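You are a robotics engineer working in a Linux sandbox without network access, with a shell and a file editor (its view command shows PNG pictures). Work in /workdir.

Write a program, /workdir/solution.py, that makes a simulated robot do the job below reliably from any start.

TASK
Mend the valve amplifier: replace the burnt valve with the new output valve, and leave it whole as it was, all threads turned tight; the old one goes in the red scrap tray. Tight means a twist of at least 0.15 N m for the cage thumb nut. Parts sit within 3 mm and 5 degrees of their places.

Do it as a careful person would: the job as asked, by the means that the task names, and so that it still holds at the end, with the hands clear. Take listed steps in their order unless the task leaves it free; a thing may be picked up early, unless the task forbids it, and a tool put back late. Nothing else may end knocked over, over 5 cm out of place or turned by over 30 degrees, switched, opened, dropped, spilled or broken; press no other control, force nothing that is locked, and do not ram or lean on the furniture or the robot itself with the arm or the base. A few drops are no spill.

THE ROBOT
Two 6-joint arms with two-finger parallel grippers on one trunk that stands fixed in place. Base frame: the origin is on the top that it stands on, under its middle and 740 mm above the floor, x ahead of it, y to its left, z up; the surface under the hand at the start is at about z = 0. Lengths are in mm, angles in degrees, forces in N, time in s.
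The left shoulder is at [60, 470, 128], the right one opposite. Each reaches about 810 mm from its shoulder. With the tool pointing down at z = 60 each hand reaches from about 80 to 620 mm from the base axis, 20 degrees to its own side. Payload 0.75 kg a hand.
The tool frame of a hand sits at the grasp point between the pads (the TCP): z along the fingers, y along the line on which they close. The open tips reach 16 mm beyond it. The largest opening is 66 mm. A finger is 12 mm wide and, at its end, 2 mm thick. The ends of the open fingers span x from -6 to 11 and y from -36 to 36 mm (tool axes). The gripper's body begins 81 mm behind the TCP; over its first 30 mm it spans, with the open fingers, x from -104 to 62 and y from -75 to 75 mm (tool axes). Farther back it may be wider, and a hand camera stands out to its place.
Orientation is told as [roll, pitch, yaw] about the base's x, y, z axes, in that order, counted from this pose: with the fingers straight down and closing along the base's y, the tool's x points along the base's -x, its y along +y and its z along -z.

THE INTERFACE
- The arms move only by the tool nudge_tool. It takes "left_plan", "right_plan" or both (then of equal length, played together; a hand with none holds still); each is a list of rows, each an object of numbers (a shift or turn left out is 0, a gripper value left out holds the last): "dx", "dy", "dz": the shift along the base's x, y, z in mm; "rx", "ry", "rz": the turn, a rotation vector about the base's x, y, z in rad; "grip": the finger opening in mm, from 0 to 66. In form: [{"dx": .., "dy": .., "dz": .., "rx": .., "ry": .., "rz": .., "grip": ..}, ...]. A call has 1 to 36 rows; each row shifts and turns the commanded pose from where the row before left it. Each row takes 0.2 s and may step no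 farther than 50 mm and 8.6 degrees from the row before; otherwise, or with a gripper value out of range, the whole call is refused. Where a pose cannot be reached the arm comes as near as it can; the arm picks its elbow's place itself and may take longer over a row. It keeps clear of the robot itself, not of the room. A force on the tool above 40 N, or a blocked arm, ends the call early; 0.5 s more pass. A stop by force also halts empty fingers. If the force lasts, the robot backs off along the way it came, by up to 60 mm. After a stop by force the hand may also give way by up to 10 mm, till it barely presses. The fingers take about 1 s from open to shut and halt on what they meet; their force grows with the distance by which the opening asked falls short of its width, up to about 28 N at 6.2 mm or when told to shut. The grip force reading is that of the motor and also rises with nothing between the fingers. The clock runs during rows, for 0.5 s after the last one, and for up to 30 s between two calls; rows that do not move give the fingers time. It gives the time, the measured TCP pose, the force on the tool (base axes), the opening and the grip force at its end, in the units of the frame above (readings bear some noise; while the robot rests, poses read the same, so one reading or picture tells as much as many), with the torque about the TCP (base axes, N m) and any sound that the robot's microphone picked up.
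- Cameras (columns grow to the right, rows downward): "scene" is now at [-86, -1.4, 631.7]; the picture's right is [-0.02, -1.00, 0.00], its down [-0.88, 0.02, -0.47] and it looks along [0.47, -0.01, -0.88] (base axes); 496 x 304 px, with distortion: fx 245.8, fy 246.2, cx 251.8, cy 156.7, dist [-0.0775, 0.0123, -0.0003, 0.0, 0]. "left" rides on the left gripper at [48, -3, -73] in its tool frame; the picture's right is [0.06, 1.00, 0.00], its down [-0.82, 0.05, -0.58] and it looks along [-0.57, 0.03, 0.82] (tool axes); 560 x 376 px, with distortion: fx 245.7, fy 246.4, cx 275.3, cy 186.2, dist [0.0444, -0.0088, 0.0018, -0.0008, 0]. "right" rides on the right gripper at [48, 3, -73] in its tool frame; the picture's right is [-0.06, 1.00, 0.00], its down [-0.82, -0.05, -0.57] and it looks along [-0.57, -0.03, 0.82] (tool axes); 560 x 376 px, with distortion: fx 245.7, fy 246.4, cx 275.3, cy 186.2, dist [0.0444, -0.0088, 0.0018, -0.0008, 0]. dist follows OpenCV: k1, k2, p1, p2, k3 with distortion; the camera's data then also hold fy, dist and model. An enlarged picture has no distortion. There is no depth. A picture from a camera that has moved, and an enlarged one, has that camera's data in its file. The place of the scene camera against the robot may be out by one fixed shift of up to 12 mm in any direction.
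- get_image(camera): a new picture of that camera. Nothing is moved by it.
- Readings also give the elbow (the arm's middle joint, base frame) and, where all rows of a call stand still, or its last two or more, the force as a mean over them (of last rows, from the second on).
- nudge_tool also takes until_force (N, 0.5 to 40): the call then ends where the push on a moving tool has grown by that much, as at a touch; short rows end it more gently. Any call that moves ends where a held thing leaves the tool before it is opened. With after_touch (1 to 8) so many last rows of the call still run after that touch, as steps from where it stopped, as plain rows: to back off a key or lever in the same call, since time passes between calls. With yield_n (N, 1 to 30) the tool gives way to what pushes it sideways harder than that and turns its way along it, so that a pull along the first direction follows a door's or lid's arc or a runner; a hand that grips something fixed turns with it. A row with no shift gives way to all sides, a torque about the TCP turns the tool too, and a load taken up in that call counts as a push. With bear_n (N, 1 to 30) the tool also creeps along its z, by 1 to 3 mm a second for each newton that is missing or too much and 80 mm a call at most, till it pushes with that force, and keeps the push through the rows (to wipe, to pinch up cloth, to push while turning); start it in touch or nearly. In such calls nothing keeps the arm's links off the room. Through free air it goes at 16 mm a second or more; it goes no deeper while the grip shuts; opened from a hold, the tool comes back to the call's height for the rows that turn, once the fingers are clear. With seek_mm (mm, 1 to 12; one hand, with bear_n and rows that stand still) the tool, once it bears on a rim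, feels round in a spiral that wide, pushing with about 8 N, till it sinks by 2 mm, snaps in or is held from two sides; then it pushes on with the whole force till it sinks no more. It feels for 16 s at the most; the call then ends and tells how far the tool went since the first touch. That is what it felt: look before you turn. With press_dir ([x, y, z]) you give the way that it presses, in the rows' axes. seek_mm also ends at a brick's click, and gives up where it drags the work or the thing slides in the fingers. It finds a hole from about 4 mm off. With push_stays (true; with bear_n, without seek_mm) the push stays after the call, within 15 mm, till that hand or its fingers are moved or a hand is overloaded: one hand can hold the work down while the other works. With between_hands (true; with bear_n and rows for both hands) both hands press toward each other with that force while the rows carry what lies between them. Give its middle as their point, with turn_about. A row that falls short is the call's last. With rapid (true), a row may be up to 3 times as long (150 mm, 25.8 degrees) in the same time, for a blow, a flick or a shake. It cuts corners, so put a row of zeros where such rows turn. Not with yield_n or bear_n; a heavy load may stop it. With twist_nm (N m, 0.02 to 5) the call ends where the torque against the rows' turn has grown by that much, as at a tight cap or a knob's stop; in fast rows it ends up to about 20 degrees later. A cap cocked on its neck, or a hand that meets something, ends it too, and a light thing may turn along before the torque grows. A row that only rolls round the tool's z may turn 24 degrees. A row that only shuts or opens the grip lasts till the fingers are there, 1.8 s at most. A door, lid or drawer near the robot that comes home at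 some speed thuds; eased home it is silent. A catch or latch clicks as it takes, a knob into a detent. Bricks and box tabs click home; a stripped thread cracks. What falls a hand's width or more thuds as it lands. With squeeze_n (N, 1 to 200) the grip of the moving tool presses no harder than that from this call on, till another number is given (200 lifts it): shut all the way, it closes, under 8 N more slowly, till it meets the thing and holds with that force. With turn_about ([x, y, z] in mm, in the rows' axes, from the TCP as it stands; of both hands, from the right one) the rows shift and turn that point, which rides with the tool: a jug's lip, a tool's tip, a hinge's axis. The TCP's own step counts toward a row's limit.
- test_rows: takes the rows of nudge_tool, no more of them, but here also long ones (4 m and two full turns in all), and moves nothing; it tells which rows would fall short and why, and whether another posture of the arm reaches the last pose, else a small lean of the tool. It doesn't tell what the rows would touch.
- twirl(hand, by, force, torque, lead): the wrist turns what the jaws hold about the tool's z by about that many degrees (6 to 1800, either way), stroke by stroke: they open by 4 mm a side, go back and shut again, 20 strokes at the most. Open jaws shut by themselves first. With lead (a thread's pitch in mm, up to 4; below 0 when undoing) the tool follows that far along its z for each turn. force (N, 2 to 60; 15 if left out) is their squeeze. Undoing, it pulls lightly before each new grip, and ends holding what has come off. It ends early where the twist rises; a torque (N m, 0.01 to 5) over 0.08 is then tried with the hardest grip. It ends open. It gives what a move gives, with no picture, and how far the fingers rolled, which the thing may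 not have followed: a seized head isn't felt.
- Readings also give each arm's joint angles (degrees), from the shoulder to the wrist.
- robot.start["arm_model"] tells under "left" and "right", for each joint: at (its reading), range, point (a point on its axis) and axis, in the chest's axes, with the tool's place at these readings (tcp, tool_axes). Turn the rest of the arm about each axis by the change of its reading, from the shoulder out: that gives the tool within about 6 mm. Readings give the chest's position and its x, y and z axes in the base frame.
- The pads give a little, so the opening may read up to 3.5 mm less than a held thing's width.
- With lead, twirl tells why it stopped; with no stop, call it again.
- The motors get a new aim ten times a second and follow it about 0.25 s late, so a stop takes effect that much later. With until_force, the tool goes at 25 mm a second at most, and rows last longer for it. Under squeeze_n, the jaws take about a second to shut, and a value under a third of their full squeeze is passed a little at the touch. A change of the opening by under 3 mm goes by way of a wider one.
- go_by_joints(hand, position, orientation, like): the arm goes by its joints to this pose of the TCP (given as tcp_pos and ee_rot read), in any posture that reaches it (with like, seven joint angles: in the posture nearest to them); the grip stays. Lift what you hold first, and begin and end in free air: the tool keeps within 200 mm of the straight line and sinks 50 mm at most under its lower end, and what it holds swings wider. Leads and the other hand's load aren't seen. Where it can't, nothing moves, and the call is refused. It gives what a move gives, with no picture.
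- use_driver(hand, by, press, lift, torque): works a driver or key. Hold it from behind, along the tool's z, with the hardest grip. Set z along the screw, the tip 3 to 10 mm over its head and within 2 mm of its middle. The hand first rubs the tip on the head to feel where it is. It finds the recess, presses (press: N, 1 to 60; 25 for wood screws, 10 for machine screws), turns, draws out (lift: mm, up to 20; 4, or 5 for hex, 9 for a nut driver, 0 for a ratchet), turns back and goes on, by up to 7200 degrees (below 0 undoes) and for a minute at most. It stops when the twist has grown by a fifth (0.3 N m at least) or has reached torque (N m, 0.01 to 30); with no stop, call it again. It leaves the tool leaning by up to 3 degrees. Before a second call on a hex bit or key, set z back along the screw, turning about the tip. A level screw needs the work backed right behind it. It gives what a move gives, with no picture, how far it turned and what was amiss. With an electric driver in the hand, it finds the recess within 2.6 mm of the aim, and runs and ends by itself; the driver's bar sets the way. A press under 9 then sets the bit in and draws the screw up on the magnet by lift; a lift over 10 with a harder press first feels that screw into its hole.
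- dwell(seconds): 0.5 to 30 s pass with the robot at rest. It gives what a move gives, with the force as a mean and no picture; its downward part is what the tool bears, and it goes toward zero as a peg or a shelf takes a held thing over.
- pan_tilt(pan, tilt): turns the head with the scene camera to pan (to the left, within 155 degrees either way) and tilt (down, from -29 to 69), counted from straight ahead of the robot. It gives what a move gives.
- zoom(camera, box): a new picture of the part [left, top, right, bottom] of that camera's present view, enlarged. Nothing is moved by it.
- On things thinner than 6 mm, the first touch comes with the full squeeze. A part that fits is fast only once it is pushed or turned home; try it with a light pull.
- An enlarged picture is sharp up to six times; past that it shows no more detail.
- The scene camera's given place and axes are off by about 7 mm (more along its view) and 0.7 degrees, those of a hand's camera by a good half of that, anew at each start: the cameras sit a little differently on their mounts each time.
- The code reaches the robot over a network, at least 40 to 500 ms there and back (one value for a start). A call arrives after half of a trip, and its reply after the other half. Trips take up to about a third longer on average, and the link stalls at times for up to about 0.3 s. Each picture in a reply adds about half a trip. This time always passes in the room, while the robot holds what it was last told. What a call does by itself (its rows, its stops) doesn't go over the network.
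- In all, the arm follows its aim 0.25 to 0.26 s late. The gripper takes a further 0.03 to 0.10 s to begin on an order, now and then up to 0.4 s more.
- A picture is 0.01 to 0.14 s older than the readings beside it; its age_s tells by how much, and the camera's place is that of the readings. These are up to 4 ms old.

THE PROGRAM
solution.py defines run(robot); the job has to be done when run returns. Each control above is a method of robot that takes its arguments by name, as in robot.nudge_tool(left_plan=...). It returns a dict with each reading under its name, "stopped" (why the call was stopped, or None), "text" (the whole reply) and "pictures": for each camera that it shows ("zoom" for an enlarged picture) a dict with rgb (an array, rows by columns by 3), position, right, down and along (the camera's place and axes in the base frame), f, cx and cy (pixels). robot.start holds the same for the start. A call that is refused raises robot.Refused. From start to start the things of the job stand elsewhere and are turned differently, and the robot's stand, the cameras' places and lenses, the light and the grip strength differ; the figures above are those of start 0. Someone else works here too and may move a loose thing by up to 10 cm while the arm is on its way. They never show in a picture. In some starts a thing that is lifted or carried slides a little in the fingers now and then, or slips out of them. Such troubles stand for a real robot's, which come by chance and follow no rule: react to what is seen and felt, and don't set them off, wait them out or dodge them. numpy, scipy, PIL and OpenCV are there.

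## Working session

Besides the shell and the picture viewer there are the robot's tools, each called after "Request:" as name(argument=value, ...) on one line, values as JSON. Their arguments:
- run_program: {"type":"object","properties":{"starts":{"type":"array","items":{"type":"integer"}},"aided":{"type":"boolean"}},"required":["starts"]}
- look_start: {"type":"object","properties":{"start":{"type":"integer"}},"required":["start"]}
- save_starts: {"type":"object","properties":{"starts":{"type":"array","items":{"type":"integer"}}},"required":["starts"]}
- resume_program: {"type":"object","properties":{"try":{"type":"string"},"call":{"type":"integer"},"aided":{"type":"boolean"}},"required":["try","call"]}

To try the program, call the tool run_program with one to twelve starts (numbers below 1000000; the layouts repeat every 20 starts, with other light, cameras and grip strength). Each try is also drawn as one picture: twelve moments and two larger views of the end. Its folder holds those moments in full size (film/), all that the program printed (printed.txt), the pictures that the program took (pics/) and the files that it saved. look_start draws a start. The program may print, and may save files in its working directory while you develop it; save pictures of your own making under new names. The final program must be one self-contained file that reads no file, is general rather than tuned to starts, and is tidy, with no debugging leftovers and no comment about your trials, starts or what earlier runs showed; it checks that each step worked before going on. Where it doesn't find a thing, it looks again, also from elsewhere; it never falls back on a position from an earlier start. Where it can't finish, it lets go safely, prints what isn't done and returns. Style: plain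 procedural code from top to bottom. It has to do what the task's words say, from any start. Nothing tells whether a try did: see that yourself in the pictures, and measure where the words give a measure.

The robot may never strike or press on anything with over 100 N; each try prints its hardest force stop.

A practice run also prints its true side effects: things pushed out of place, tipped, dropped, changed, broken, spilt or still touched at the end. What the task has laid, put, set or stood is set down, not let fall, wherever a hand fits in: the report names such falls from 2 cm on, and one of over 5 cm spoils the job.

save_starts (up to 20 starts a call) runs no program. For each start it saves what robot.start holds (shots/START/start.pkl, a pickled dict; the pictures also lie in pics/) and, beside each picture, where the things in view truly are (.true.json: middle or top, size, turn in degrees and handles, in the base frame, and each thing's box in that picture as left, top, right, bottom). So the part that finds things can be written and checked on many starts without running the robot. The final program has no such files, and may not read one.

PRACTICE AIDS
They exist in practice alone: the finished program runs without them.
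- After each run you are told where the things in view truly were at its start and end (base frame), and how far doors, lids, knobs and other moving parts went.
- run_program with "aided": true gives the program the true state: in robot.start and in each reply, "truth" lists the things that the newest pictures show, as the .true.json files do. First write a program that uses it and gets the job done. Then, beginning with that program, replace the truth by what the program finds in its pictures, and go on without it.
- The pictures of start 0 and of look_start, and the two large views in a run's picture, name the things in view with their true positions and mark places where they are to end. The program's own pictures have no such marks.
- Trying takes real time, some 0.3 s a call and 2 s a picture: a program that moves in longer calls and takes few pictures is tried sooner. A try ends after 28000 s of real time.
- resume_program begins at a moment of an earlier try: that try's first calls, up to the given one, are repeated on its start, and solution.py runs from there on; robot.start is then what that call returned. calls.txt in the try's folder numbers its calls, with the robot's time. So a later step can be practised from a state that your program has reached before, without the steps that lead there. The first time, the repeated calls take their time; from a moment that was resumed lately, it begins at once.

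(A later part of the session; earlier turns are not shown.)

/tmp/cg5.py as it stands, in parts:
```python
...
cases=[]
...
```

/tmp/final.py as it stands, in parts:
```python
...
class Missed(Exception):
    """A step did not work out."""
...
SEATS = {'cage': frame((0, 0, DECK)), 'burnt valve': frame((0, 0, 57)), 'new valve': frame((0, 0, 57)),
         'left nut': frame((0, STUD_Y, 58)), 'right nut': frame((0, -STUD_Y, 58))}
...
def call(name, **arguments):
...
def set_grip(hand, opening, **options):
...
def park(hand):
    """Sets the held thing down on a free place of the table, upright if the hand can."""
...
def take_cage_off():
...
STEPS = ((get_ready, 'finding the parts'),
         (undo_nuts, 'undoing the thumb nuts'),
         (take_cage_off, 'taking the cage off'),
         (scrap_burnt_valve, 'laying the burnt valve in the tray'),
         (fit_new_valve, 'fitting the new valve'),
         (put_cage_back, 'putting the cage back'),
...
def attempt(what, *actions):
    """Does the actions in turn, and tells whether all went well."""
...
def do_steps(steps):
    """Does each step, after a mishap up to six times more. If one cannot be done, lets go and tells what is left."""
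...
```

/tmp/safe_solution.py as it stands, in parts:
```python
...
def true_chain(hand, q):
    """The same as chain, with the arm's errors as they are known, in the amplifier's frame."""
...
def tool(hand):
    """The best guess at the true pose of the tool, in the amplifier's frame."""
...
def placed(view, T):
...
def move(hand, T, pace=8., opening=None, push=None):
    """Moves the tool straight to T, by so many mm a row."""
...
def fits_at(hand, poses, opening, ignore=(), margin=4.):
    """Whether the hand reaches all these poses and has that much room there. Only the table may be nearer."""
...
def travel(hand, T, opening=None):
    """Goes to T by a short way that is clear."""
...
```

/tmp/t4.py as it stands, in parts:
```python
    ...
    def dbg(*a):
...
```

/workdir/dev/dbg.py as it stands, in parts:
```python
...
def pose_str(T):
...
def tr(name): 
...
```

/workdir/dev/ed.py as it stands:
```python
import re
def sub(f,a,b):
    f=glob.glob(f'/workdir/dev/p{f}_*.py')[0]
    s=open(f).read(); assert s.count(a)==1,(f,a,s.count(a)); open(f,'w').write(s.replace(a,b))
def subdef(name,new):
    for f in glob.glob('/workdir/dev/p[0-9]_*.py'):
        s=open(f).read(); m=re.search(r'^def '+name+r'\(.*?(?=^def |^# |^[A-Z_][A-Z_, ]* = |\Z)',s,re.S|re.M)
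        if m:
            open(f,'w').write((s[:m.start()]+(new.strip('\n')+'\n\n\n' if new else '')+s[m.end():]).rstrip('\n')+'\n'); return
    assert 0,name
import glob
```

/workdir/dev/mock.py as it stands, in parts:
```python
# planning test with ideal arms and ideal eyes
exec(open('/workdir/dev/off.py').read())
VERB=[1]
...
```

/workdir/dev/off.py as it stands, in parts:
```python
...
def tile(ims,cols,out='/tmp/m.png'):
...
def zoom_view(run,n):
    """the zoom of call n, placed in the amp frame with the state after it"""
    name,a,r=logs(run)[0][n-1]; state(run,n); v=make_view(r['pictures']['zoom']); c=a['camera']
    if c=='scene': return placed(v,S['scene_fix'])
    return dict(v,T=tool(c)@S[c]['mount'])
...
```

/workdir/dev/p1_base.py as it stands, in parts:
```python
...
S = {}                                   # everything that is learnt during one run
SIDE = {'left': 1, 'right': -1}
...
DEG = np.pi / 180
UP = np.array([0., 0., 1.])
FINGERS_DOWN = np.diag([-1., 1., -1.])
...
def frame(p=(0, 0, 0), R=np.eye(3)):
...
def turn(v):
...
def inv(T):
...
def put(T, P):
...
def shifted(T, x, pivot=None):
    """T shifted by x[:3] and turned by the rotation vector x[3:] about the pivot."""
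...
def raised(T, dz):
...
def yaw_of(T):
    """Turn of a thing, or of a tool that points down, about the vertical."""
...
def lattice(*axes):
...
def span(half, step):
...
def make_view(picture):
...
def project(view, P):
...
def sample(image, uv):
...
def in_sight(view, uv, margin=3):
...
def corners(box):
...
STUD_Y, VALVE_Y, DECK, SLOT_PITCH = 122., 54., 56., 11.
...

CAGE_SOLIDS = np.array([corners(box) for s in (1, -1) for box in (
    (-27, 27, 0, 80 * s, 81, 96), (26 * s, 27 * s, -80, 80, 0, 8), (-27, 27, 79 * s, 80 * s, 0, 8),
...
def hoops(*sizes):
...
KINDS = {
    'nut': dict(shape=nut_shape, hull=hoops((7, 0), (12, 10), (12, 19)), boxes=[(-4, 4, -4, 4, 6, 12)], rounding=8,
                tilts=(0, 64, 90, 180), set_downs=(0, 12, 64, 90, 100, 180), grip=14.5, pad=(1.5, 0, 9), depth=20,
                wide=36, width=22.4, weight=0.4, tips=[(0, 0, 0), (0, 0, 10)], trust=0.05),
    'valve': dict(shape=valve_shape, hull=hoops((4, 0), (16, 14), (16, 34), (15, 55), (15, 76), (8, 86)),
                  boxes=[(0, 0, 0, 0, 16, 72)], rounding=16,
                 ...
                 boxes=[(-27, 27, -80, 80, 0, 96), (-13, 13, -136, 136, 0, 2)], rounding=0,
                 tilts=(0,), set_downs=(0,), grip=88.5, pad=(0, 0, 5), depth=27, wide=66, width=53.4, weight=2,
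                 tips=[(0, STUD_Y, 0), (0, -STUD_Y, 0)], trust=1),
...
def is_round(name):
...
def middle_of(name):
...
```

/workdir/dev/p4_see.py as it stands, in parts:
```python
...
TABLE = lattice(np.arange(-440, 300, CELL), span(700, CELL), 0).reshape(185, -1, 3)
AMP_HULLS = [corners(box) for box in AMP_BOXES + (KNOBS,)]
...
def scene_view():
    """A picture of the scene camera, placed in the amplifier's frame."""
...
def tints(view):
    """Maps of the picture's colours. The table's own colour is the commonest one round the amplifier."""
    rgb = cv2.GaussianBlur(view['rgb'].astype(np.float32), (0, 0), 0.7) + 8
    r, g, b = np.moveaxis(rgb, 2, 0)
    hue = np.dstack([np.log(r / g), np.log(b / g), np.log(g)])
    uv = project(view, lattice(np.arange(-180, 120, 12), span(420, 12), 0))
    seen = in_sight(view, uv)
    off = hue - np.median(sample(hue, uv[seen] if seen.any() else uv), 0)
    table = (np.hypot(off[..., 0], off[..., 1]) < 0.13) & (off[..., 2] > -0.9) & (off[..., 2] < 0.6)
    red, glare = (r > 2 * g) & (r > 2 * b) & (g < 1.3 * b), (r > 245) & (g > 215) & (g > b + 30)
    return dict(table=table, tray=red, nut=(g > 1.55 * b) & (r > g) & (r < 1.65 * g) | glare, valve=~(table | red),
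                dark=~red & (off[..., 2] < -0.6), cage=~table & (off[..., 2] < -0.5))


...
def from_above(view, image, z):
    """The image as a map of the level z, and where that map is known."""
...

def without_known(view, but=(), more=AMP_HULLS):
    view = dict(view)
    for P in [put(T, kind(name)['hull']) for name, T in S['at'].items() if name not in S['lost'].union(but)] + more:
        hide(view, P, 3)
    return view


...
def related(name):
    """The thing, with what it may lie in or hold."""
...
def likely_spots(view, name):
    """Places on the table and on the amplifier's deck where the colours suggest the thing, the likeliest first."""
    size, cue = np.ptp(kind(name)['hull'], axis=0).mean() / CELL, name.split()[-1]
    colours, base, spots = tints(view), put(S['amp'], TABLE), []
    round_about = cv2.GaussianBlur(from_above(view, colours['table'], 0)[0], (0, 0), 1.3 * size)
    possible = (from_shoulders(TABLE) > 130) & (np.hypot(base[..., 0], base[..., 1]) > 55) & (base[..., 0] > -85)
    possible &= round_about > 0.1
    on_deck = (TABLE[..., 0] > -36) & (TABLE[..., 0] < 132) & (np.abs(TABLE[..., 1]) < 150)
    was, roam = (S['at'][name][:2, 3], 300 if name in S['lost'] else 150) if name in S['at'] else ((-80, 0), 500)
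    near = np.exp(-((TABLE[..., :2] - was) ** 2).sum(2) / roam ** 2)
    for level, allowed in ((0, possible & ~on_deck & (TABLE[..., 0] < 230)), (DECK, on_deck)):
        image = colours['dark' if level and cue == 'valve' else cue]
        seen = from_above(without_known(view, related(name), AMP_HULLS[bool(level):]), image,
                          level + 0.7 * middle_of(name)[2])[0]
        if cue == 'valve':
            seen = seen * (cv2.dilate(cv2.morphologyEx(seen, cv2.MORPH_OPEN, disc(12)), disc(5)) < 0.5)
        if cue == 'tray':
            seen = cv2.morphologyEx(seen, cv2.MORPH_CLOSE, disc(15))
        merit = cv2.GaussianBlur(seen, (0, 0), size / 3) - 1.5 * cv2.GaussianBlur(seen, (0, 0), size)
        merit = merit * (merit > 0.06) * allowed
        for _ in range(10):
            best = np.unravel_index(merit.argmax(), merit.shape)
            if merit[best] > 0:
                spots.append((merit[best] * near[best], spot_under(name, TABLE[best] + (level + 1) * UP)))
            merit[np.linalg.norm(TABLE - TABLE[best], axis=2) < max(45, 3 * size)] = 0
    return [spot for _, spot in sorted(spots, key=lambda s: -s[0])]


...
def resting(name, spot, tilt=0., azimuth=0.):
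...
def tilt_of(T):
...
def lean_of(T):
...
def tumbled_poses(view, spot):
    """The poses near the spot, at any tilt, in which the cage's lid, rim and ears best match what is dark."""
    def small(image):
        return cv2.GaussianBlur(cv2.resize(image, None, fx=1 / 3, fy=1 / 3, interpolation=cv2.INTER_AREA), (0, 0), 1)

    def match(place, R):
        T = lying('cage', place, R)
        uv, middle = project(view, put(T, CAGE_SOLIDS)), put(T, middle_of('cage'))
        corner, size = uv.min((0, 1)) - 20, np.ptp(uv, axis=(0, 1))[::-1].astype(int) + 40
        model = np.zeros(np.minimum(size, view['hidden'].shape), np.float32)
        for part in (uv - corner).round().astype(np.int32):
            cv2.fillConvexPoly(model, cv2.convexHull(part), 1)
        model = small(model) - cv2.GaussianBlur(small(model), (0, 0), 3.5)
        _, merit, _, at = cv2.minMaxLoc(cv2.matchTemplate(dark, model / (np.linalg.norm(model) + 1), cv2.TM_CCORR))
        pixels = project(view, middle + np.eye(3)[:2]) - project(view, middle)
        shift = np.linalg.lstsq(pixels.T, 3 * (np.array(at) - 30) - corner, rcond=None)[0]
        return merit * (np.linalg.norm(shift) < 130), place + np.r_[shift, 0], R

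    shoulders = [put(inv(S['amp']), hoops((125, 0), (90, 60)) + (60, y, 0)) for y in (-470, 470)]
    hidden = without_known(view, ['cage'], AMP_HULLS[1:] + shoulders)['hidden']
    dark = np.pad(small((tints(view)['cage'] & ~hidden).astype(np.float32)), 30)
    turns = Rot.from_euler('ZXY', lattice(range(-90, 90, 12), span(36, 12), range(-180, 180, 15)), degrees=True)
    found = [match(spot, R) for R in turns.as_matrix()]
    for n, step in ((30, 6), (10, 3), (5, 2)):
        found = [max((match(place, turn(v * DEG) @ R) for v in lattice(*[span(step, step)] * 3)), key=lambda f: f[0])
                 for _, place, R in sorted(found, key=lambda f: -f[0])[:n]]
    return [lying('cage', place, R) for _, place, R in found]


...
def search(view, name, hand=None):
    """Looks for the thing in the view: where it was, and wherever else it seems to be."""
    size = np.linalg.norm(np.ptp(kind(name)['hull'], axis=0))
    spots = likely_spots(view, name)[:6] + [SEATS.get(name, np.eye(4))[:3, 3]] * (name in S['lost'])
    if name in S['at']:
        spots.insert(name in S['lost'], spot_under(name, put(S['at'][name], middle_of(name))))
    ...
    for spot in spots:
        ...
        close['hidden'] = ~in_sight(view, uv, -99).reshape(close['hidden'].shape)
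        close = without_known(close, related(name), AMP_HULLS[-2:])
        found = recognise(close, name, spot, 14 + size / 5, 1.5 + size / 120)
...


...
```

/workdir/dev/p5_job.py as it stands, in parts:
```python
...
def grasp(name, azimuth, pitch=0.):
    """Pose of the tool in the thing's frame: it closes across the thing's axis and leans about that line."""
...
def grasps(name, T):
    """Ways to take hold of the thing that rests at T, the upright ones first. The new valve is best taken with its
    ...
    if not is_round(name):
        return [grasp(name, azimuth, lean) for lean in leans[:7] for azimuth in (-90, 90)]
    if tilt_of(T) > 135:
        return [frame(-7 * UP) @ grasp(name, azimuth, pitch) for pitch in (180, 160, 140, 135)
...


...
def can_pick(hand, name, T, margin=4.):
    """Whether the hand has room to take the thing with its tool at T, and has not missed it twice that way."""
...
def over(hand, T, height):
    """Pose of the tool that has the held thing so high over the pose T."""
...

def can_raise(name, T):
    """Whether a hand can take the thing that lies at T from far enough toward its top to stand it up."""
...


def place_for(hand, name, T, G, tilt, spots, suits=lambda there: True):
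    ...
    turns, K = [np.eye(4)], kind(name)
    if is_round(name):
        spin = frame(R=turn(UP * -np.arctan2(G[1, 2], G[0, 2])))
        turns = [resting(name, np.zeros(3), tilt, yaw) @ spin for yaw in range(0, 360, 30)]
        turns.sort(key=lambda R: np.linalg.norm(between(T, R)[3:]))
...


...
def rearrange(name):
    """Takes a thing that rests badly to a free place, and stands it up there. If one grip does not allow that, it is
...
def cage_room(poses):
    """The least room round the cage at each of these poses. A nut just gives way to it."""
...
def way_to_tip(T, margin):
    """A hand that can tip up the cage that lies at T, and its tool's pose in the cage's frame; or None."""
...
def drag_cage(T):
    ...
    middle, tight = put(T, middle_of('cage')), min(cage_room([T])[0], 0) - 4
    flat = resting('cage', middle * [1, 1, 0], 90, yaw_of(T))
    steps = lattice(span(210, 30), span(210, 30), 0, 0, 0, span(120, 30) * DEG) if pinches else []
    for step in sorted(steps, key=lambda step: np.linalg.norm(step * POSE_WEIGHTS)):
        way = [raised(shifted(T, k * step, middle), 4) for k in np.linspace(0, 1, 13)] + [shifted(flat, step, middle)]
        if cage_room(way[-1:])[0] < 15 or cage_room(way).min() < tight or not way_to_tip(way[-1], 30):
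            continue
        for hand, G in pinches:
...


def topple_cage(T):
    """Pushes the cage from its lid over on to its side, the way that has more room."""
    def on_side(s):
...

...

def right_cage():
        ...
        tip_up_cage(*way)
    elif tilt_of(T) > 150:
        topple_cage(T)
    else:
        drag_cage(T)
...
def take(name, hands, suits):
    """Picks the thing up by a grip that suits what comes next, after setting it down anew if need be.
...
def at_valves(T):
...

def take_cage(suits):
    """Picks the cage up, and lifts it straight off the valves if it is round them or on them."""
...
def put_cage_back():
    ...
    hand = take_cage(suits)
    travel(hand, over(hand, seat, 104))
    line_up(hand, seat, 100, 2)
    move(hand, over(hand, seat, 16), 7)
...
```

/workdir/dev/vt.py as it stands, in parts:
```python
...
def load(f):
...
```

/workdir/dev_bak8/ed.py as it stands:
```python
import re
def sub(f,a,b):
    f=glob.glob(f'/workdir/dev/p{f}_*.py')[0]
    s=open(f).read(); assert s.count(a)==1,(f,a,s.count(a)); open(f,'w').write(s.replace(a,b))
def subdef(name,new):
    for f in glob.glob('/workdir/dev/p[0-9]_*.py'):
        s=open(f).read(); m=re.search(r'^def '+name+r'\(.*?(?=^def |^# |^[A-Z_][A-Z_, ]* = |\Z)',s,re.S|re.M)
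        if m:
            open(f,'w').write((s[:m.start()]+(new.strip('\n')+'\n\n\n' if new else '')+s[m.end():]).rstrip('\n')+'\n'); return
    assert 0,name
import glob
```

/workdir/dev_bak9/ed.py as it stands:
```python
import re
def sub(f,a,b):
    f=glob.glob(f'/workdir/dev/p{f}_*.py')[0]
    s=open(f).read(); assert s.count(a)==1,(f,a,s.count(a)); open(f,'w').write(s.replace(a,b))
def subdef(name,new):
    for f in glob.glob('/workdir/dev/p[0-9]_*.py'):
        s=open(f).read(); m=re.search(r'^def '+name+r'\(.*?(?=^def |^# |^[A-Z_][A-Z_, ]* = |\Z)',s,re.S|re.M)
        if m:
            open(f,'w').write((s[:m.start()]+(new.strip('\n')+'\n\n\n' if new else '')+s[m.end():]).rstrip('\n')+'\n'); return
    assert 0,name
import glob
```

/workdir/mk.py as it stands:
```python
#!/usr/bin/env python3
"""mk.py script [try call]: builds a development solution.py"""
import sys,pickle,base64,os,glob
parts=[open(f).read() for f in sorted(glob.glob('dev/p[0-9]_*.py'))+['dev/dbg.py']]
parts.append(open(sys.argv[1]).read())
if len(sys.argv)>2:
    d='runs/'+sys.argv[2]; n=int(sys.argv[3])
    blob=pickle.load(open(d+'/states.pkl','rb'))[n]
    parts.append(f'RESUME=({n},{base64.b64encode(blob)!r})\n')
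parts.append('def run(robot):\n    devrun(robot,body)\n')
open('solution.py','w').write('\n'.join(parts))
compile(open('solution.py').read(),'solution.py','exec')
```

View /tmp/m.png

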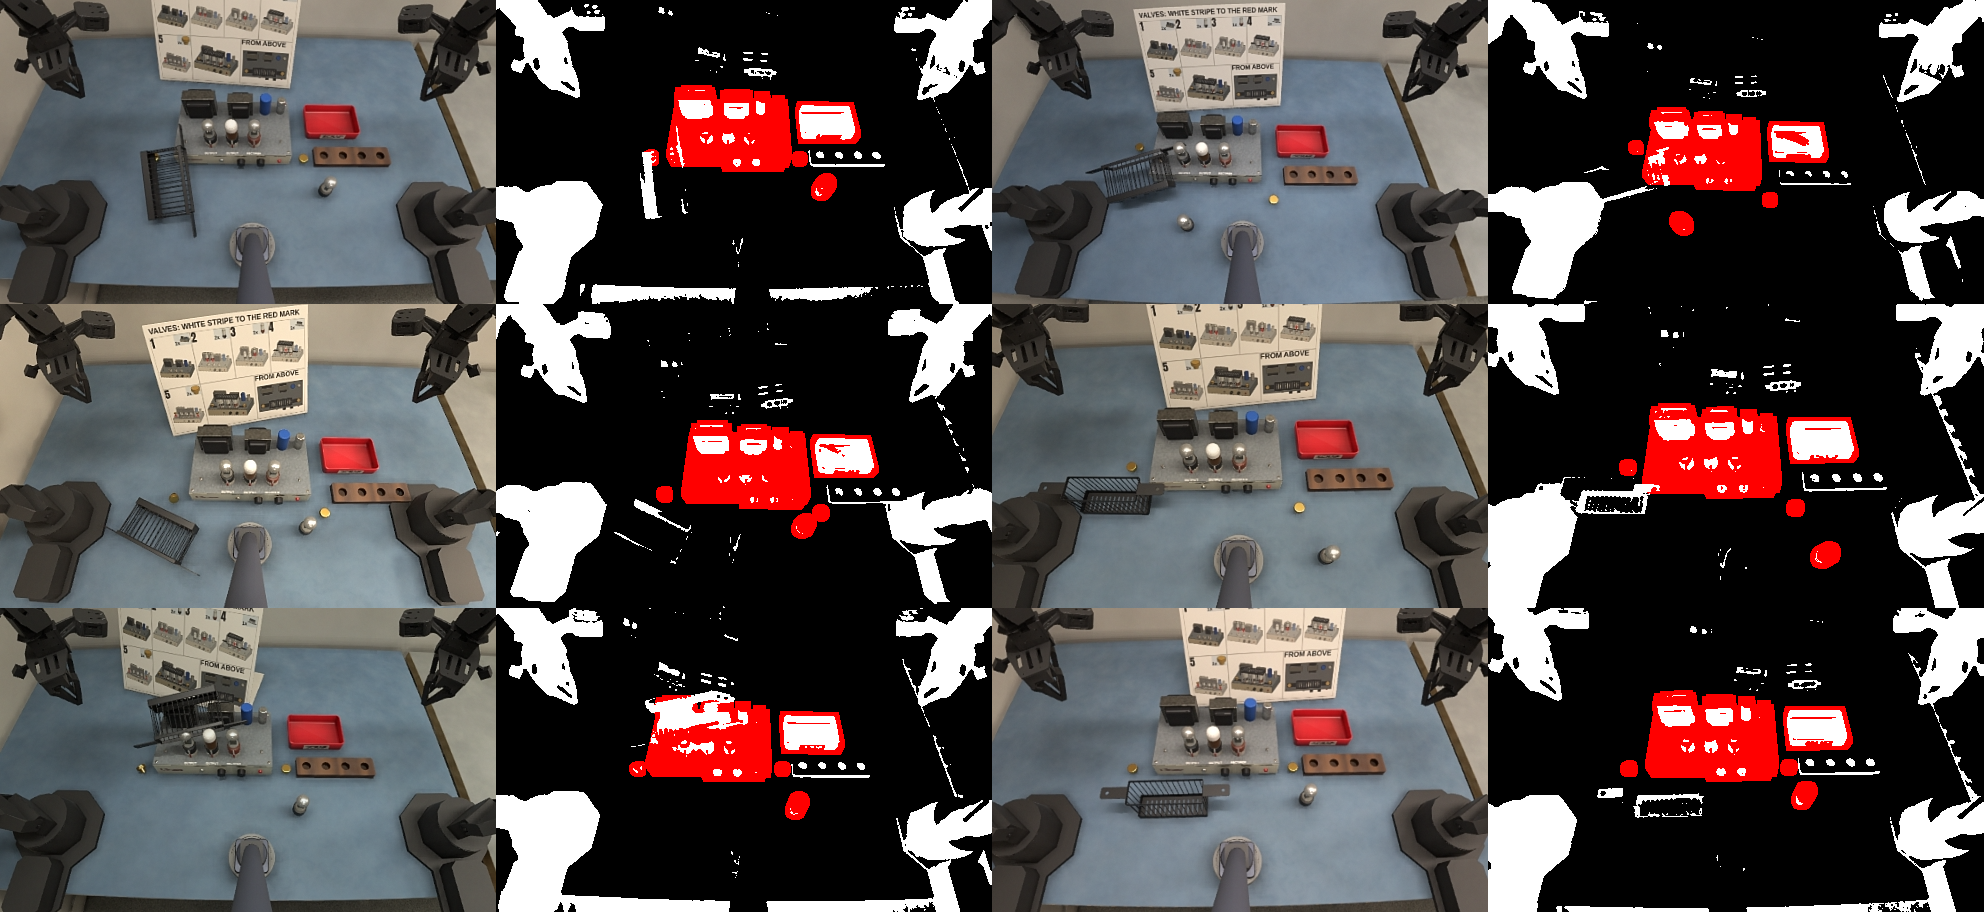

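```bash
cd /workdir; python3 - <<'E'
import glob; exec(open('/workdir/dev/ed.py').read())
sub(4,'''def without_known(view, but=(), more=AMP_HULLS):''','''def robot_hulls():
    """Points round the robot's trunk, its shoulders and its upper arms."""
    hulls = [put(inv(S['amp']), hoops((62, 0), (30, 150)))]
    for hand, s in SIDE.items():
        shoulder, elbow = true_chain(hand, S[hand]['q'])[1][0, 1:3]
        hulls += [put(inv(S['amp']), P + (60, 470 * s, 0)) for P in
                  (hoops((115, 0), (70, 110)), corners((-250, 0, -55, 55, 0, 40)))]
        hulls.append(np.vstack([joint + corners((-45, 45) * 3) for joint in (shoulder, elbow)]))
    return hulls


def without_known(view, but=(), more=AMP_HULLS):''')
E
rm -f /tmp/m.png; cat > /tmp/v1.py <<'E'
exec(open('/workdir/dev/off.py').read())
C=pickle.load(open('/tmp/cases.pkl','rb'))
ims=[]
def dark(view):
    g=np.log(cv2.GaussianBlur(view['rgb'].astype(np.float32),(0,0),.7)+8).mean(2)
    uv = project(view, lattice(np.arange(-180, 120, 12), span(420, 12), 0)); seen=in_sight(view,uv)
    return np.clip((np.median(sample(g,uv[seen]))-g-.1)/.5,0,1)
for k in (0,3,7,8,23,29,6,14):
    c=C[k]; S.clear(); S.update(c['S']); v=placed(make_view(c['pic']),S['scene_fix'])
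    o=v['rgb'][:,:,::-1].copy(); h=without_known(v,['cage'],AMP_HULLS[1:]+robot_hulls())['hidden']
    o[cv2.morphologyEx(h.astype(np.uint8),cv2.MORPH_GRADIENT,np.ones((2,2)))>0]=(255,0,255)
    ims.append(o); ims.append((dark(v)*~h*255).astype(np.uint8))
tile(ims,4)
E
python3 /tmp/v1.py
```

```text
(no output)
```

View /tmp/m.png

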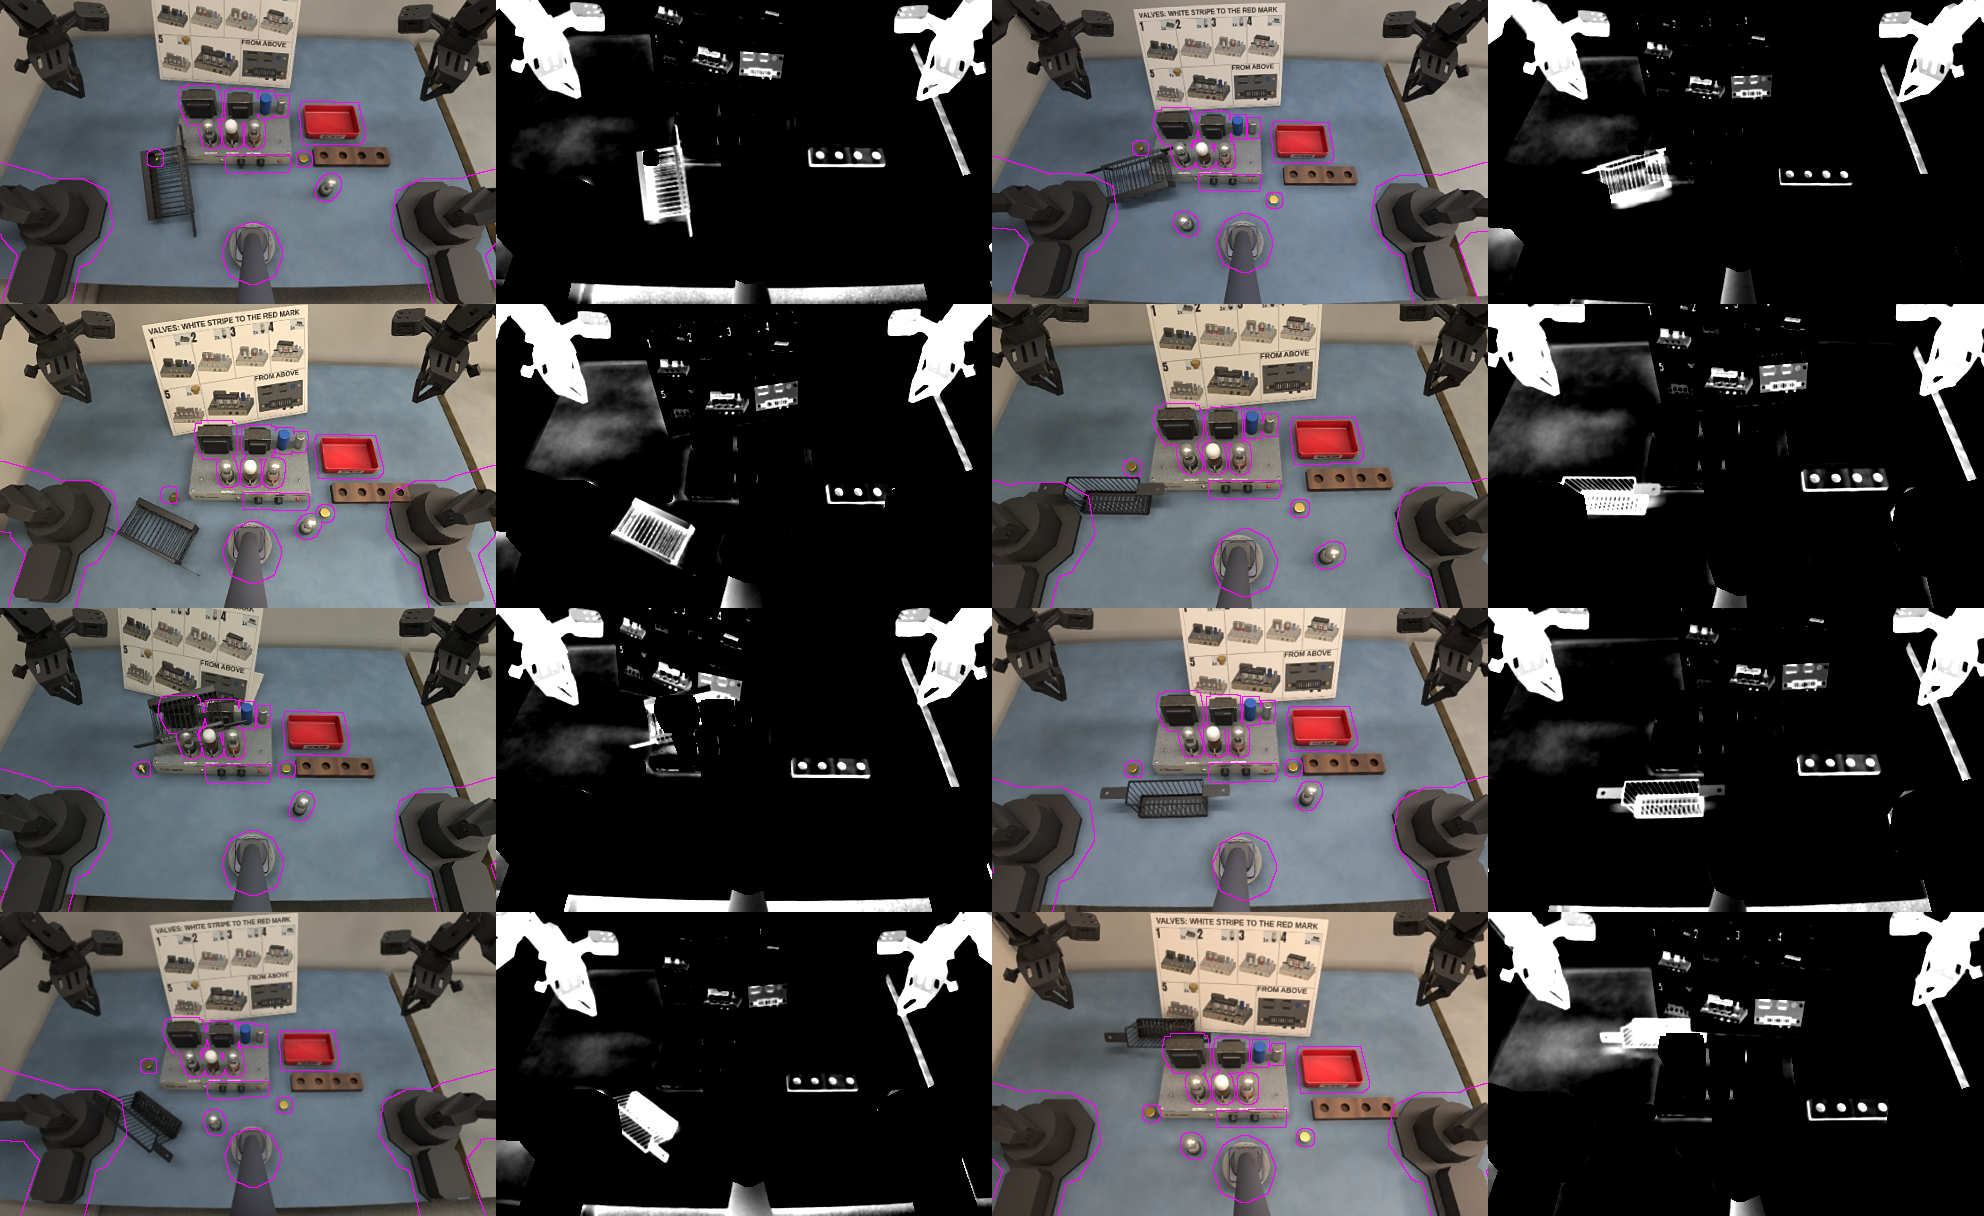

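```bash
cd /workdir; python3 - <<'E'
import glob; exec(open('/workdir/dev/ed.py').read())
# vision
sub(4,"dark=~red & (off[..., 2] < -0.6), cage=~table & (off[..., 2] < -0.5))","dark=~red & (off[..., 2] < -0.6), cage=~red * np.clip(-2 * off.dot([1 / 3, 1 / 3, 1]) - 0.2, 0, 1))")
sub(4,'''    colours, base, spots = tints(view), put(S['amp'], TABLE), []
''','''    colours, base, spots, robot = tints(view), put(S['amp'], TABLE), [], robot_hulls()
''')
sub(4,"seen = from_above(without_known(view, related(name), AMP_HULLS[bool(level):]), image,","seen = from_above(without_known(view, related(name), AMP_HULLS[bool(level):] + robot * (cue == 'cage')), image,")
sub(4,'''    shoulders = [put(inv(S['amp']), hoops((125, 0), (90, 60)) + (60, y, 0)) for y in (-470, 470)]
    hidden = without_known(view, ['cage'], AMP_HULLS[1:] + shoulders)['hidden']
    dark = np.pad(small((tints(view)['cage'] & ~hidden).astype(np.float32)), 30)
''','''    hidden = without_known(view, ['cage'], AMP_HULLS[1:] + robot_hulls())['hidden']
    dark = np.pad(small(np.where(hidden, 0.3, tints(view)['cage']).astype(np.float32)), 30)
''')
sub(4,'''        for part in (uv - corner).round().astype(np.int32):
            cv2.fillConvexPoly(model, cv2.convexHull(part), 1)
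''','''        for part, shade in zip((uv - corner).round().astype(np.int32), [0.6] + [1] * 8):
            cv2.fillConvexPoly(model, cv2.convexHull(part), shade)
''')
sub(1,"CAGE_SOLIDS = np.array([corners(box) for s in (1, -1) for box in (","CAGE_SOLIDS = np.array([corners((-27, 27, -80, 80, 0, 96))] + [corners(box) for s in (1, -1) for box in (")
# upside-down cage
sub(1,"tilts=(0,), set_downs=(0,), grip=88.5","tilts=(0,), set_downs=(0, 130), grip=88.5")
sub(5,'''        return [grasp(name, azimuth, lean) for lean in leans[:7] for azimuth in (-90, 90)]
''','''        end = frame(96 * UP, FINGERS_DOWN) if tilt_of(T) > 115 else np.eye(4)
        return [end @ grasp(name, azimuth, lean) for lean in leans[:7] for azimuth in (-90, 90)]
''')
subdef('can_raise','''def on_side(T):
    """The pose of the cage at T after it has sunk flat on to the table."""
    return resting('cage', put(T, middle_of('cage')) * [1, 1, 0], 90, yaw_of(T))


def can_raise(name, T):
    """Whether a hand can stand up the thing that is laid down at T."""
    if name == 'cage':
        return cage_room([on_side(T)])[0] > 25 and way_to_tip(on_side(T), 30)
    return any(can_pick(hand, name, T @ G) for G in grasps(name, T) if lean_of(G) < tilt_of(T) - 35 for hand in SIDE)
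''')
sub(5,'''    if is_round(name):
        spin = frame(R=turn(UP * -np.arctan2(G[1, 2], G[0, 2])))
''','''    if is_round(name) or tilt:
        spin = frame(R=turn(UP * -np.arctan2(G[1, 2], G[0, 2]) * is_round(name)))
''')
subdef('topple_cage','')
sub(5,"    flat = resting('cage', middle * [1, 1, 0], 90, yaw_of(T))\n","")
sub(5,"        way = [raised(shifted(T, k * step, middle), 4) for k in np.linspace(0, 1, 13)] + [shifted(flat, step, middle)]\n","        way = [raised(shifted(T, k * step, middle), 4) for k in np.linspace(0, 1, 13)]\n        way.append(on_side(way[-1]))\n")
sub(5,'''    elif tilt_of(T) > 150:
        topple_cage(T)
''','''    elif any(can_pick(hand, 'cage', T @ G) for G in grasps('cage', T) for hand in SIDE):
        rearrange('cage')
''')
# carry
subdef('take_cage','''def beside_valves(hand, T):
    """The tool's pose T, shifted to where the cage has just left the row of valves, if the hand reaches that."""
    x, y, _ = (T @ S[hand]['hold'])[:3, 3]
    there = frame((-x, 220 * SIDE[hand] - y, 0)) @ T
    return there if fits_at(hand, [there], 66) else T


def take_cage(suits):
    """Picks the cage up. If it is round the valves or on them, it goes straight up and off along their row."""
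    hand = take('cage', SIDE, suits)
    T = tool(hand) @ S[hand]['hold']
    if at_valves(T):
        move(hand, raised(tool(hand), DECK + 104 - put(T, KINDS['cage']['hull'])[:, 2].min()), 8)
        move(hand, beside_valves(hand, tool(hand)), 12)
    return hand
''')
sub(5,'''    travel(hand, over(hand, seat, 104))
''','''    travel(hand, beside_valves(hand, over(hand, seat, 104)))
    move(hand, over(hand, seat, 104), 12)
''')
E
cat > /tmp/t5.py <<'E'
exec(open('/workdir/dev/off.py').read())
C=pickle.load(open('/tmp/cases.pkl','rb'))
for k,c in enumerate(C):
    S.clear(); S.update(c['S']); v=placed(make_view(c['pic']),S['scene_fix'])
    tru=put(inv(S['amp']),c['truth']['centre'])
    sp=likely_spots(v,'cage')
    print(k,c['run'][-3:],tru,c['truth']['tilt'],[int(np.linalg.norm((s-tru)[:2])) for s in sp[:6]])
E
python3 /tmp/t5.py
```

```text
0 400 [-122.83  151.67   56.  ] 93 [20, 92, 424, 391, 488, 529]
1 400 [-150.2   210.67   27.  ] 90 [28, 78, 452, 481, 547, 475]
2 400 [-178.21  213.6    27.  ] 90 [23, 523, 464, 505, 467, 557]
3 402 [-49.06 160.08  78.  ] 108 [36, 26, 119, 405, 382, 472]
4 403 [ 48.18 283.61  77.  ] 13 [39, 76, 132, 138, 329, 391]
5 403 [ 21.56 241.48  82.  ] 15 [48, 94, 139, 70, 376, 361]
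6 404 [-154.2   169.13   54.  ] 140 [22, 108, 487, 351, 501, 916]
7 407 [-136.56  211.38   27.  ] 90 [32, 77, 397, 499]
8 408 [-61.92 223.33  48.  ] 180 [15, 266, 81, 499, 536, 906]
9 408 [ 87.46 217.99  48.  ] 180 [50, 156, 82, 55, 258, 425]
10 408 [ 18.62 229.05  48.  ] 180 [51, 156, 86, 55, 261, 463]
11 408 [117.87 219.33  48.  ] 180 [48, 154, 102, 71, 249, 418]
12 408 [ 51.07 243.52  48.  ] 180 [16, 123, 103, 229, 89, 462]
13 409 [117.87 187.67 119.  ] 39 [71, 42, 364, 308, 533, 815]
14 409 [186.58 171.45  51.  ] 127 [56, 63, 57, 160, 334, 315]
15 409 [218.36 351.39  27.  ] 90 [14, 112, 507, 720, 981]
16 409 [183.26 355.58  27.  ] 90 [22, 125, 91, 513, 712, 982]
17 409 [198.23 350.5   27.  ] 90 [26, 127, 90, 507, 716, 978]
18 409 [174.31 343.55  27.  ] 90 [22, 91, 122, 502, 698, 969]
19 409 [158.27 335.63  27.  ] 90 [13, 116, 96, 496, 686, 960]
20 413 [ 11.89 201.97  62.  ] 96 [48, 56, 298, 374, 355, 515]
21 413 [  9.1  291.77  38.  ] 90 [8, 98, 367, 113, 307, 364]
22 413 [ 58.96 310.17  48.  ] 0 [22, 90, 117, 263, 356, 416]
23 413 [ 42.86  56.07 140.  ] 68 [194, 90, 374, 484, 414, 598]
24 413 [ 16.63  75.84 140.  ] 42 [60, 224, 143, 382, 470, 382]
25 415 [183.91 198.1   27.  ] 90 [48, 75, 154, 464, 508, 554]
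26 417 [-108.28  139.61   58.  ] 95 [38, 76, 116, 510, 519, 477]
27 417 [-165.12  169.29   27.  ] 90 [31, 91, 425, 518, 526, 579]
28 417 [-151.07  110.13   48.  ] 0 [40, 70, 361, 454, 558, 527]
29 417 [-124.4    84.78   48.  ] 180 [27, 132, 79, 556, 490, 426]
30 417 [-141.41   80.05   48.  ] 180 [27, 135, 79, 426, 499, 577]
31 417 [-77.28  89.21  48.  ] 180 [43, 65, 46, 147, 423, 460]
32 417 [-80.44  74.21  48.  ] 180 [30, 49, 134, 78, 409, 368]
33 417 [-158.55   72.24   48.  ] 180 [43, 64, 149, 401, 423, 507]
34 417 [-94.68  61.42  48.  ] 180 [22, 127, 84, 398, 384, 452]
35 417 [-97.89  41.48  48.  ] 180 [30, 135, 76, 379, 401, 441]
36 417 [-164.95   37.36   48.  ] 180 [50, 55, 392, 432, 490, 625]
```

```bash
cd /workdir; python3 - <<'E'
import glob; exec(open('/workdir/dev/ed.py').read())
sub(4,'''    spots = likely_spots(view, name)[:6] + [SEATS''','''    spots = likely_spots(view, name)[:2 if name == 'cage' else 6] + [SEATS''')
sub(4,"close = without_known(close, related(name), AMP_HULLS[-2:])","close = without_known(close, related(name), AMP_HULLS[-2:] + robot_hulls() * (name == 'cage'))")
E
grep -n "" dev/p4_see.py | sed -n '/def search/,/return best/p'
cat > dev/g4.py <<'E'
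# practice only: lets go of the cage once at random on its way, to try the recovery
_follow=follow
RNG=np.random.default_rng(); ARMED=[0]
def follow(hand,Q,opening=None,push=None):
    if S[hand]['held']=='cage' and ARMED[0] and len(Q)>7 and push is None:
        P=(true_chain(hand,Q)[2]@S[hand]['hold'])[:,:3,3]
        ks=[k for k in range(1,len(Q)) if abs(P[k,1])>ARMED[0]]
        if ks:
            ARMED[0]=0; k=ks[0]
            _follow(hand,Q[:k+1],opening,push)
            dbg('DROP',pose_str(tool(hand)@S[hand]['hold']))
            call('nudge_tool',**{hand+'_plan':[dict(grip=66)]})
            set_grip(hand,0)
            raise Missed('dropped, and held again')
    return _follow(hand,Q,opening,push)
_survey=survey
def survey(*a):
    _survey(*a)
    if 'cage' in a:
        T=S['at']['cage']; dbg('CAGE',put(T,middle_of('cage')),round(yaw_of(T)-90),round(tilt_of(T)),tr('valve cage'))
def off():
    take_cage_off()
    if tilt_of(S['at']['cage'])>5 or S['at']['cage'][2,3]>8: park(take_cage(lambda h,G: lean_of(G)<40))
    survey('cage')
def body():
    do_steps(STEPS[:2])
    ARMED[0]=RNG.uniform(10,260)
    ok=attempt('off',off) or any(attempt('off',regroup,off) for _ in range(2))
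    scene_view(); print('OK' if ok else 'FAILED',tr('valve cage'),S['now']['time'])
E
python3 /tmp/t4.py 2>&1 | tail -5; ./final.py /tmp/final.py; ./mk.py dev/g4.py
```

```text
254:def search(view, name, hand=None):
255:    """Looks for the thing in the view: where it was, and wherever else it seems to be."""
256:    size = np.linalg.norm(np.ptp(kind(name)['hull'], axis=0))
257:    spots = likely_spots(view, name)[:2 if name == 'cage' else 6] + [SEATS.get(name, np.eye(4))[:3, 3]] * (name in S['lost'])
258:    if name in S['at']:
259:        spots.insert(name in S['lost'], spot_under(name, put(S['at'][name], middle_of(name))))
260:    (least, enough, fewest), best = (0.55, 0.72, 120) if name == 'cage' else (0.43, 0.5, 40), dict(score=0, T=None)
261:    for spot in spots:
262:        close = enlarged(view, spot + middle_of(name) / 2, 0.45 * size + 45, hand)
263:        rays = (lattice(*map(range, close['hidden'].shape))[:, ::-1] - close['c']) / close['f']
264:        uv = project(view, put(view['T'], np.c_[rays, np.ones(len(rays))]))
265:        close['hidden'] = ~in_sight(view, uv, -99).reshape(close['hidden'].shape)
266:        close = without_known(close, related(name), AMP_HULLS[-2:] + robot_hulls() * (name == 'cage'))
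267:        found = recognise(close, name, spot, 14 + size / 5, 1.5 + size / 120)
268:        dbg_fit(f'{name} at {spot}', [close], kind(name)['shape'], found)
269:        if found['score'] > max(best['score'], least) and found['count'] > fewest:
270:            best = found if looks_like(close, name, found['T']) else best
271:        if best['score'] > enough:
272:            break
273:    if best['T'] is not None:
274:        S['at'][name] = best['T']
275:        S['lost'].discard(name)
276:    return best['T'] is not None
Traceback (most recent call last):
  File "/tmp/t4.py", line 3, in <module>
    rng=np.random.default_rng(int(sys.argv[1]))
                                  ~~~~~~~~^^^
IndexError: list index out of range
long 1094 125     spots = likely_spots(view, name)[:2 if name == 'cage' else 6] + [S
unused ['run']
calibrate_camera unused {'eye'}
take_cage_off unused {'hand', 'G'}
1983 lines
```

```bash
cd /workdir; python3 - <<'E'
import glob; exec(open('/workdir/dev/ed.py').read())
sub(4,'''    spots = likely_spots(view, name)[:2 if name == 'cage' else 6] + [SEATS.get(name, np.eye(4))[:3, 3]] * (name in S['lost'])
''','''    tries, least, enough, fewest = (2, 0.55, 0.72, 120) if name == 'cage' else (6, 0.43, 0.5, 40)
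    spots = likely_spots(view, name)[:tries] + [SEATS.get(name, np.eye(4))[:3, 3]] * (name in S['lost'])
''')
sub(4,'''    (least, enough, fewest), best = (0.55, 0.72, 120) if name == 'cage' else (0.43, 0.5, 40), dict(score=0, T=None)
''','''    best = dict(score=0, T=None)
''')
E
cat /tmp/t4.py; sed -n 1,60p dev/mock.py
```

```text
exec(open('/workdir/dev/mock.py').read())
VERB[0]=0
rng=np.random.default_rng(int(sys.argv[1]))
def lyingR(c,R): return lying('cage',c,R)
ok=0;N=0
for r in ('037_start402','037_start404','037_start417','037_start409','037_start415'):
  n=lines(r,'STEP taking the cage')[0][0]
  for k in range(6):
    state(r,n); S['robot']=R0
    for h in SIDE: stand_by(h)
    while 1:
        kind_=rng.choice(['side','side','prop','top'])
        yaw=rng.choice([rng.uniform(-25,25),rng.uniform(-90,90)])
        a={'side':(0,rng.choice([90,-90])),'prop':(rng.uniform(-14,-8),rng.choice([110,-110])),'top':(0,180)}[kind_]
        R=Rot.from_euler('ZXY',[yaw,*a],degrees=True).as_matrix(); c=np.array([rng.uniform(-120,120),rng.uniform(150,380),0]); T=lyingR(c,R)
        rm=cage_room([T])[0]
        if rm>-1 and (kind_!='prop' or rm<5 and room(put(T,KINDS['cage']['hull']),[(np.eye(4),AMP_BOXES[0],0)]).min()<5): break
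    S['at']['cage']=T; t=time.time(); log=[]
    def dbg(*a):
        if a[0] in('drag','topple','tip'): log.append(a)
    try:
        for i in range(4):
            T=S['at']['cage']; log.clear(); S['lost'].discard('cage')
            if tilt_of(T)<10: break
            right_cage(); T=S['at']['cage']
            if not log: S['at']['cage']=T@frame((27,0,-27),turn((0,-90*DEG,0))); print('tip',end=' ')
            elif log[0][0]=='drag': S['at']['cage']=shifted(resting('cage',put(T,middle_of('cage'))*[1,1,0],90,yaw_of(T)),log[0][3],put(T,middle_of('cage'))); print('drag',log[0][1],log[0][3][[0,1,5]],end=' ')
            else: s=log[0][3]; S['at']['cage']=T@frame((123*s,0,69),turn((0,-90*s*DEG,0))); print('topple',end=' ')
            for h in SIDE: stand_by(h)
        S['lost'].discard('cage'); h=take_cage(lambda hand,G: True); res='OK'; ok+=1
    except Missed as e: res=str(e)
    N+=1; print('|',r[-3:],kind_,c.round(),round(yaw),a[1],res,round(time.time()-t))
print(ok,N)
# planning test with ideal arms and ideal eyes
exec(open('/workdir/dev/off.py').read())
VERB=[1]
def dbg(*a):
    if VERB[0] and isinstance(a[0],str) and a[0] not in('settled','touched','survey') and (VERB[0]>1 or a[0]!='travel'): print(*[f'{x:.2f}' if isinstance(x,(float,np.floating)) else x for x in a])
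class R0:
    class Refused(Exception): pass
def near_thing(hand):
    for n,T in S['at'].items():
        if n!='tray' and min(np.linalg.norm(put(T,(kind(n)['grip']-d)*UP)-put(tool(hand),kind(n)['pad'])) for d in (0,13,26))<9: return n
def setgap(hand,o):
    if o is None: return
    n=S[hand]['held'] or near_thing(hand)
    S['now'][hand+'_finger_gap']=kind(n)['width'] if o==0 and n else o
def play(plans,**k):
    for h,p in plans.items():
        rows_of(h,p)
        for a,o in p: setgap(h,o)
        S['now'][h+'_ft_torque']=[0,0,.4 if S[h]['nut_height']<0.2 else .1]
def follow(hand,Q,opening=None,push=None):
    S[hand]['q']=Q[-1]; S[hand]['aim']=Q[-1]; setgap(hand,opening)
    if push and push<0:
        if S[hand]['held'] and not (S[hand]['held'].endswith('nut') and tool(hand)[2,3]>60) or not S[hand]['held']:
            S[hand]['q']=solve(hand,raised(tool(hand),3),Q[-1])
        else: S[hand]['q']=solve(hand,raised(tool(hand),-3),Q[-1])
def call(name,**a):
    if name=='go_by_joints': S[a['hand']]['q']=np.array(a['like'])[JOINTS]*DEG
def look(hand): return dict(T=np.eye(4))
def scene_view(): return dict(T=inv(S['amp'])@frame((-86,0,630)))
def enlarged(v,*a): return v
def take_bearing(*a,**k): return True
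def sight(*a): return True
def check_hold(*a): return True
def calibrate_camera(h): return True
def find_amp(): pass
def map_table(v): pass
def search(v,name,hand=None): S['lost'].discard(name); return name in S['at']
def find_stripe(v,T): return T
def touch_down(hand,T,hs): move(hand,T); return 0
def fresh():
    state('018_start7',19); S['robot']=R0
def search(v,name,hand=None):
    S['lost'].discard(name)
    if name in S['at'] and is_round(name):
        T=S['at'][name]; t=tilt_of(T); best=min(kind(name)['tilts'],key=lambda a:abs(a-t))
        if abs(best-t)>3:
            ax=np.cross(UP,T[:3,2]); ax/=np.linalg.norm(ax); m=put(T,middle_of(name))
            T=shifted(T,np.r_[0,0,0,ax*(best-t)*DEG],m); T[2,3]-=put(T,kind(name)['hull'])[:,2].min(); S['at'][name]=T
    return name in S['at']
def check_stripe(h): pass
_src=open('/workdir/dev/p4_see.py').read()
exec(_src[_src.index('def map_table'):_src.index('def clutter_distance')].replace('def map_table','def real_map'))
def from_run(run,n=None):
    L=logs(run)[0]
    n=n or [k for k,l in lines(run,'STEP undoing')][0]
    m=[i+1 for i,(nm,a,r) in enumerate(L[:n]) if nm=='get_image' and a['camera']=='scene'][-1]
    state(run,n); S['robot']=R0
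    real_map(placed(make_view(L[m-1][2]['pictures']['scene']),S['scene_fix']))
```

```bash
cd /workdir; python3 - <<'E'
s=open('/tmp/t4.py').read()
s=s.replace("('drag','topple','tip')","('drag','rearrange','tip')")
s=s.replace("""s=log[0][3]; S['at']['cage']=T@frame((123*s,0,69),turn((0,-90*s*DEG,0))); print('topple',end=' ')""","""print('lean',round(tilt_of(T)),T[:2,3].round(),end=' '); S['at']['cage']=on_side(T) if tilt_of(T)>20 else T""")
s=s.replace("take_cage(lambda hand,G: True)","take_cage(lambda hand,G: lean_of(G)<40)")
open('/tmp/t4.py','w').write(s)
m=open('/workdir/dev/mock.py').read()
m=m.replace("for d in (0,13,26))","for d in (0,13,26,81))")
open('/workdir/dev/mock.py','w').write(m)
E
timeout 500 python3 -u /tmp/t4.py 1 2>&1 | cut -c1-200
```

```text
lean 130 [120. 454.] tip | 402 top [ 34. 346.   0.] 5 180 OK 3
drag left [90.  0.  0.] tip | 402 side [ 73. 372.   0.] -39 90 OK 1
lean 130 [134. 404.] tip | 402 top [ 32. 336.   0.] 11 180 OK 3
drag left [120.   -30.    -0.52] tip | 402 side [ 18. 373.   0.] -15 90 OK 2
lean 130 [120. 454.] tip | 402 top [ 74. 331.   0.] -20 180 OK 2
tip | 402 side [ 79. 337.   0.] -83 -90 OK 0
drag left [90. 30.  0.] tip | 404 side [ 32. 238.   0.] -61 90 OK 1
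lean 130 [152. 418.] tip | 404 top [ 63. 313.   0.] 23 180 OK 5
lean 130 [152. 418.] tip | 404 top [ 93. 319.   0.] 11 180 OK 5
| 404 side [ 53. 282.   0.] 72 90 the cage lies out of reach 0
lean 130 [152. 418.] tip | 404 top [104. 286.   0.] 3 180 OK 5
lean 130 [152. 418.] tip | 404 top [ 26. 342.   0.] 13 180 OK 5
tip | 417 side [ 94. 375.   0.] -69 -90 OK 0
lean 130 [120. 422.] tip | 417 top [-51. 316.   0.] -37 180 OK 2
drag left [60. 30.  0.] tip | 417 side [-17. 214.   0.] 78 -90 OK 3
tip | 417 side [ 65. 312.   0.] 55 -90 OK 0
lean 130 [120. 422.] tip | 417 top [-111.  160.    0.] -33 180 OK 3
lean 130 [ 88. 367.] tip | 417 top [-101.  182.    0.] -20 180 OK 2
| 409 top [-40. 228.   0.] -57 180 the cage is out of reach 38
| 409 top [ 93. 266.   0.] -88 180 the cage is out of reach 32
drag left [60. 30.  0.] tip | 409 prop [ 62. 312.   0.] -89 -110 OK 2
drag left [210.    30.     0.52] tip | 409 side [-77. 216.   0.] 76 -90 OK 3
tip | 409 side [-40. 283.   0.] -83 -90 OK 0
| 409 top [ 77. 340.   0.] -69 180 the cage is out of reach 26
| 415 top [ 31. 230.   0.] 82 180 the cage is out of reach 1
| 415 top [ 66. 331.   0.] 23 180 the cage is out of reach 1
| 415 side [-33. 201.   0.] -38 90 the cage lies out of reach 5
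| 415 side [ 73. 300.   0.] -13 90 the cage lies out of reach 5
| 415 side [-94. 187.   0.] 90 -90 the cage lies out of reach 5
| 415 top [109. 363.   0.] 24 180 the cage is out of reach 1
20 30
```

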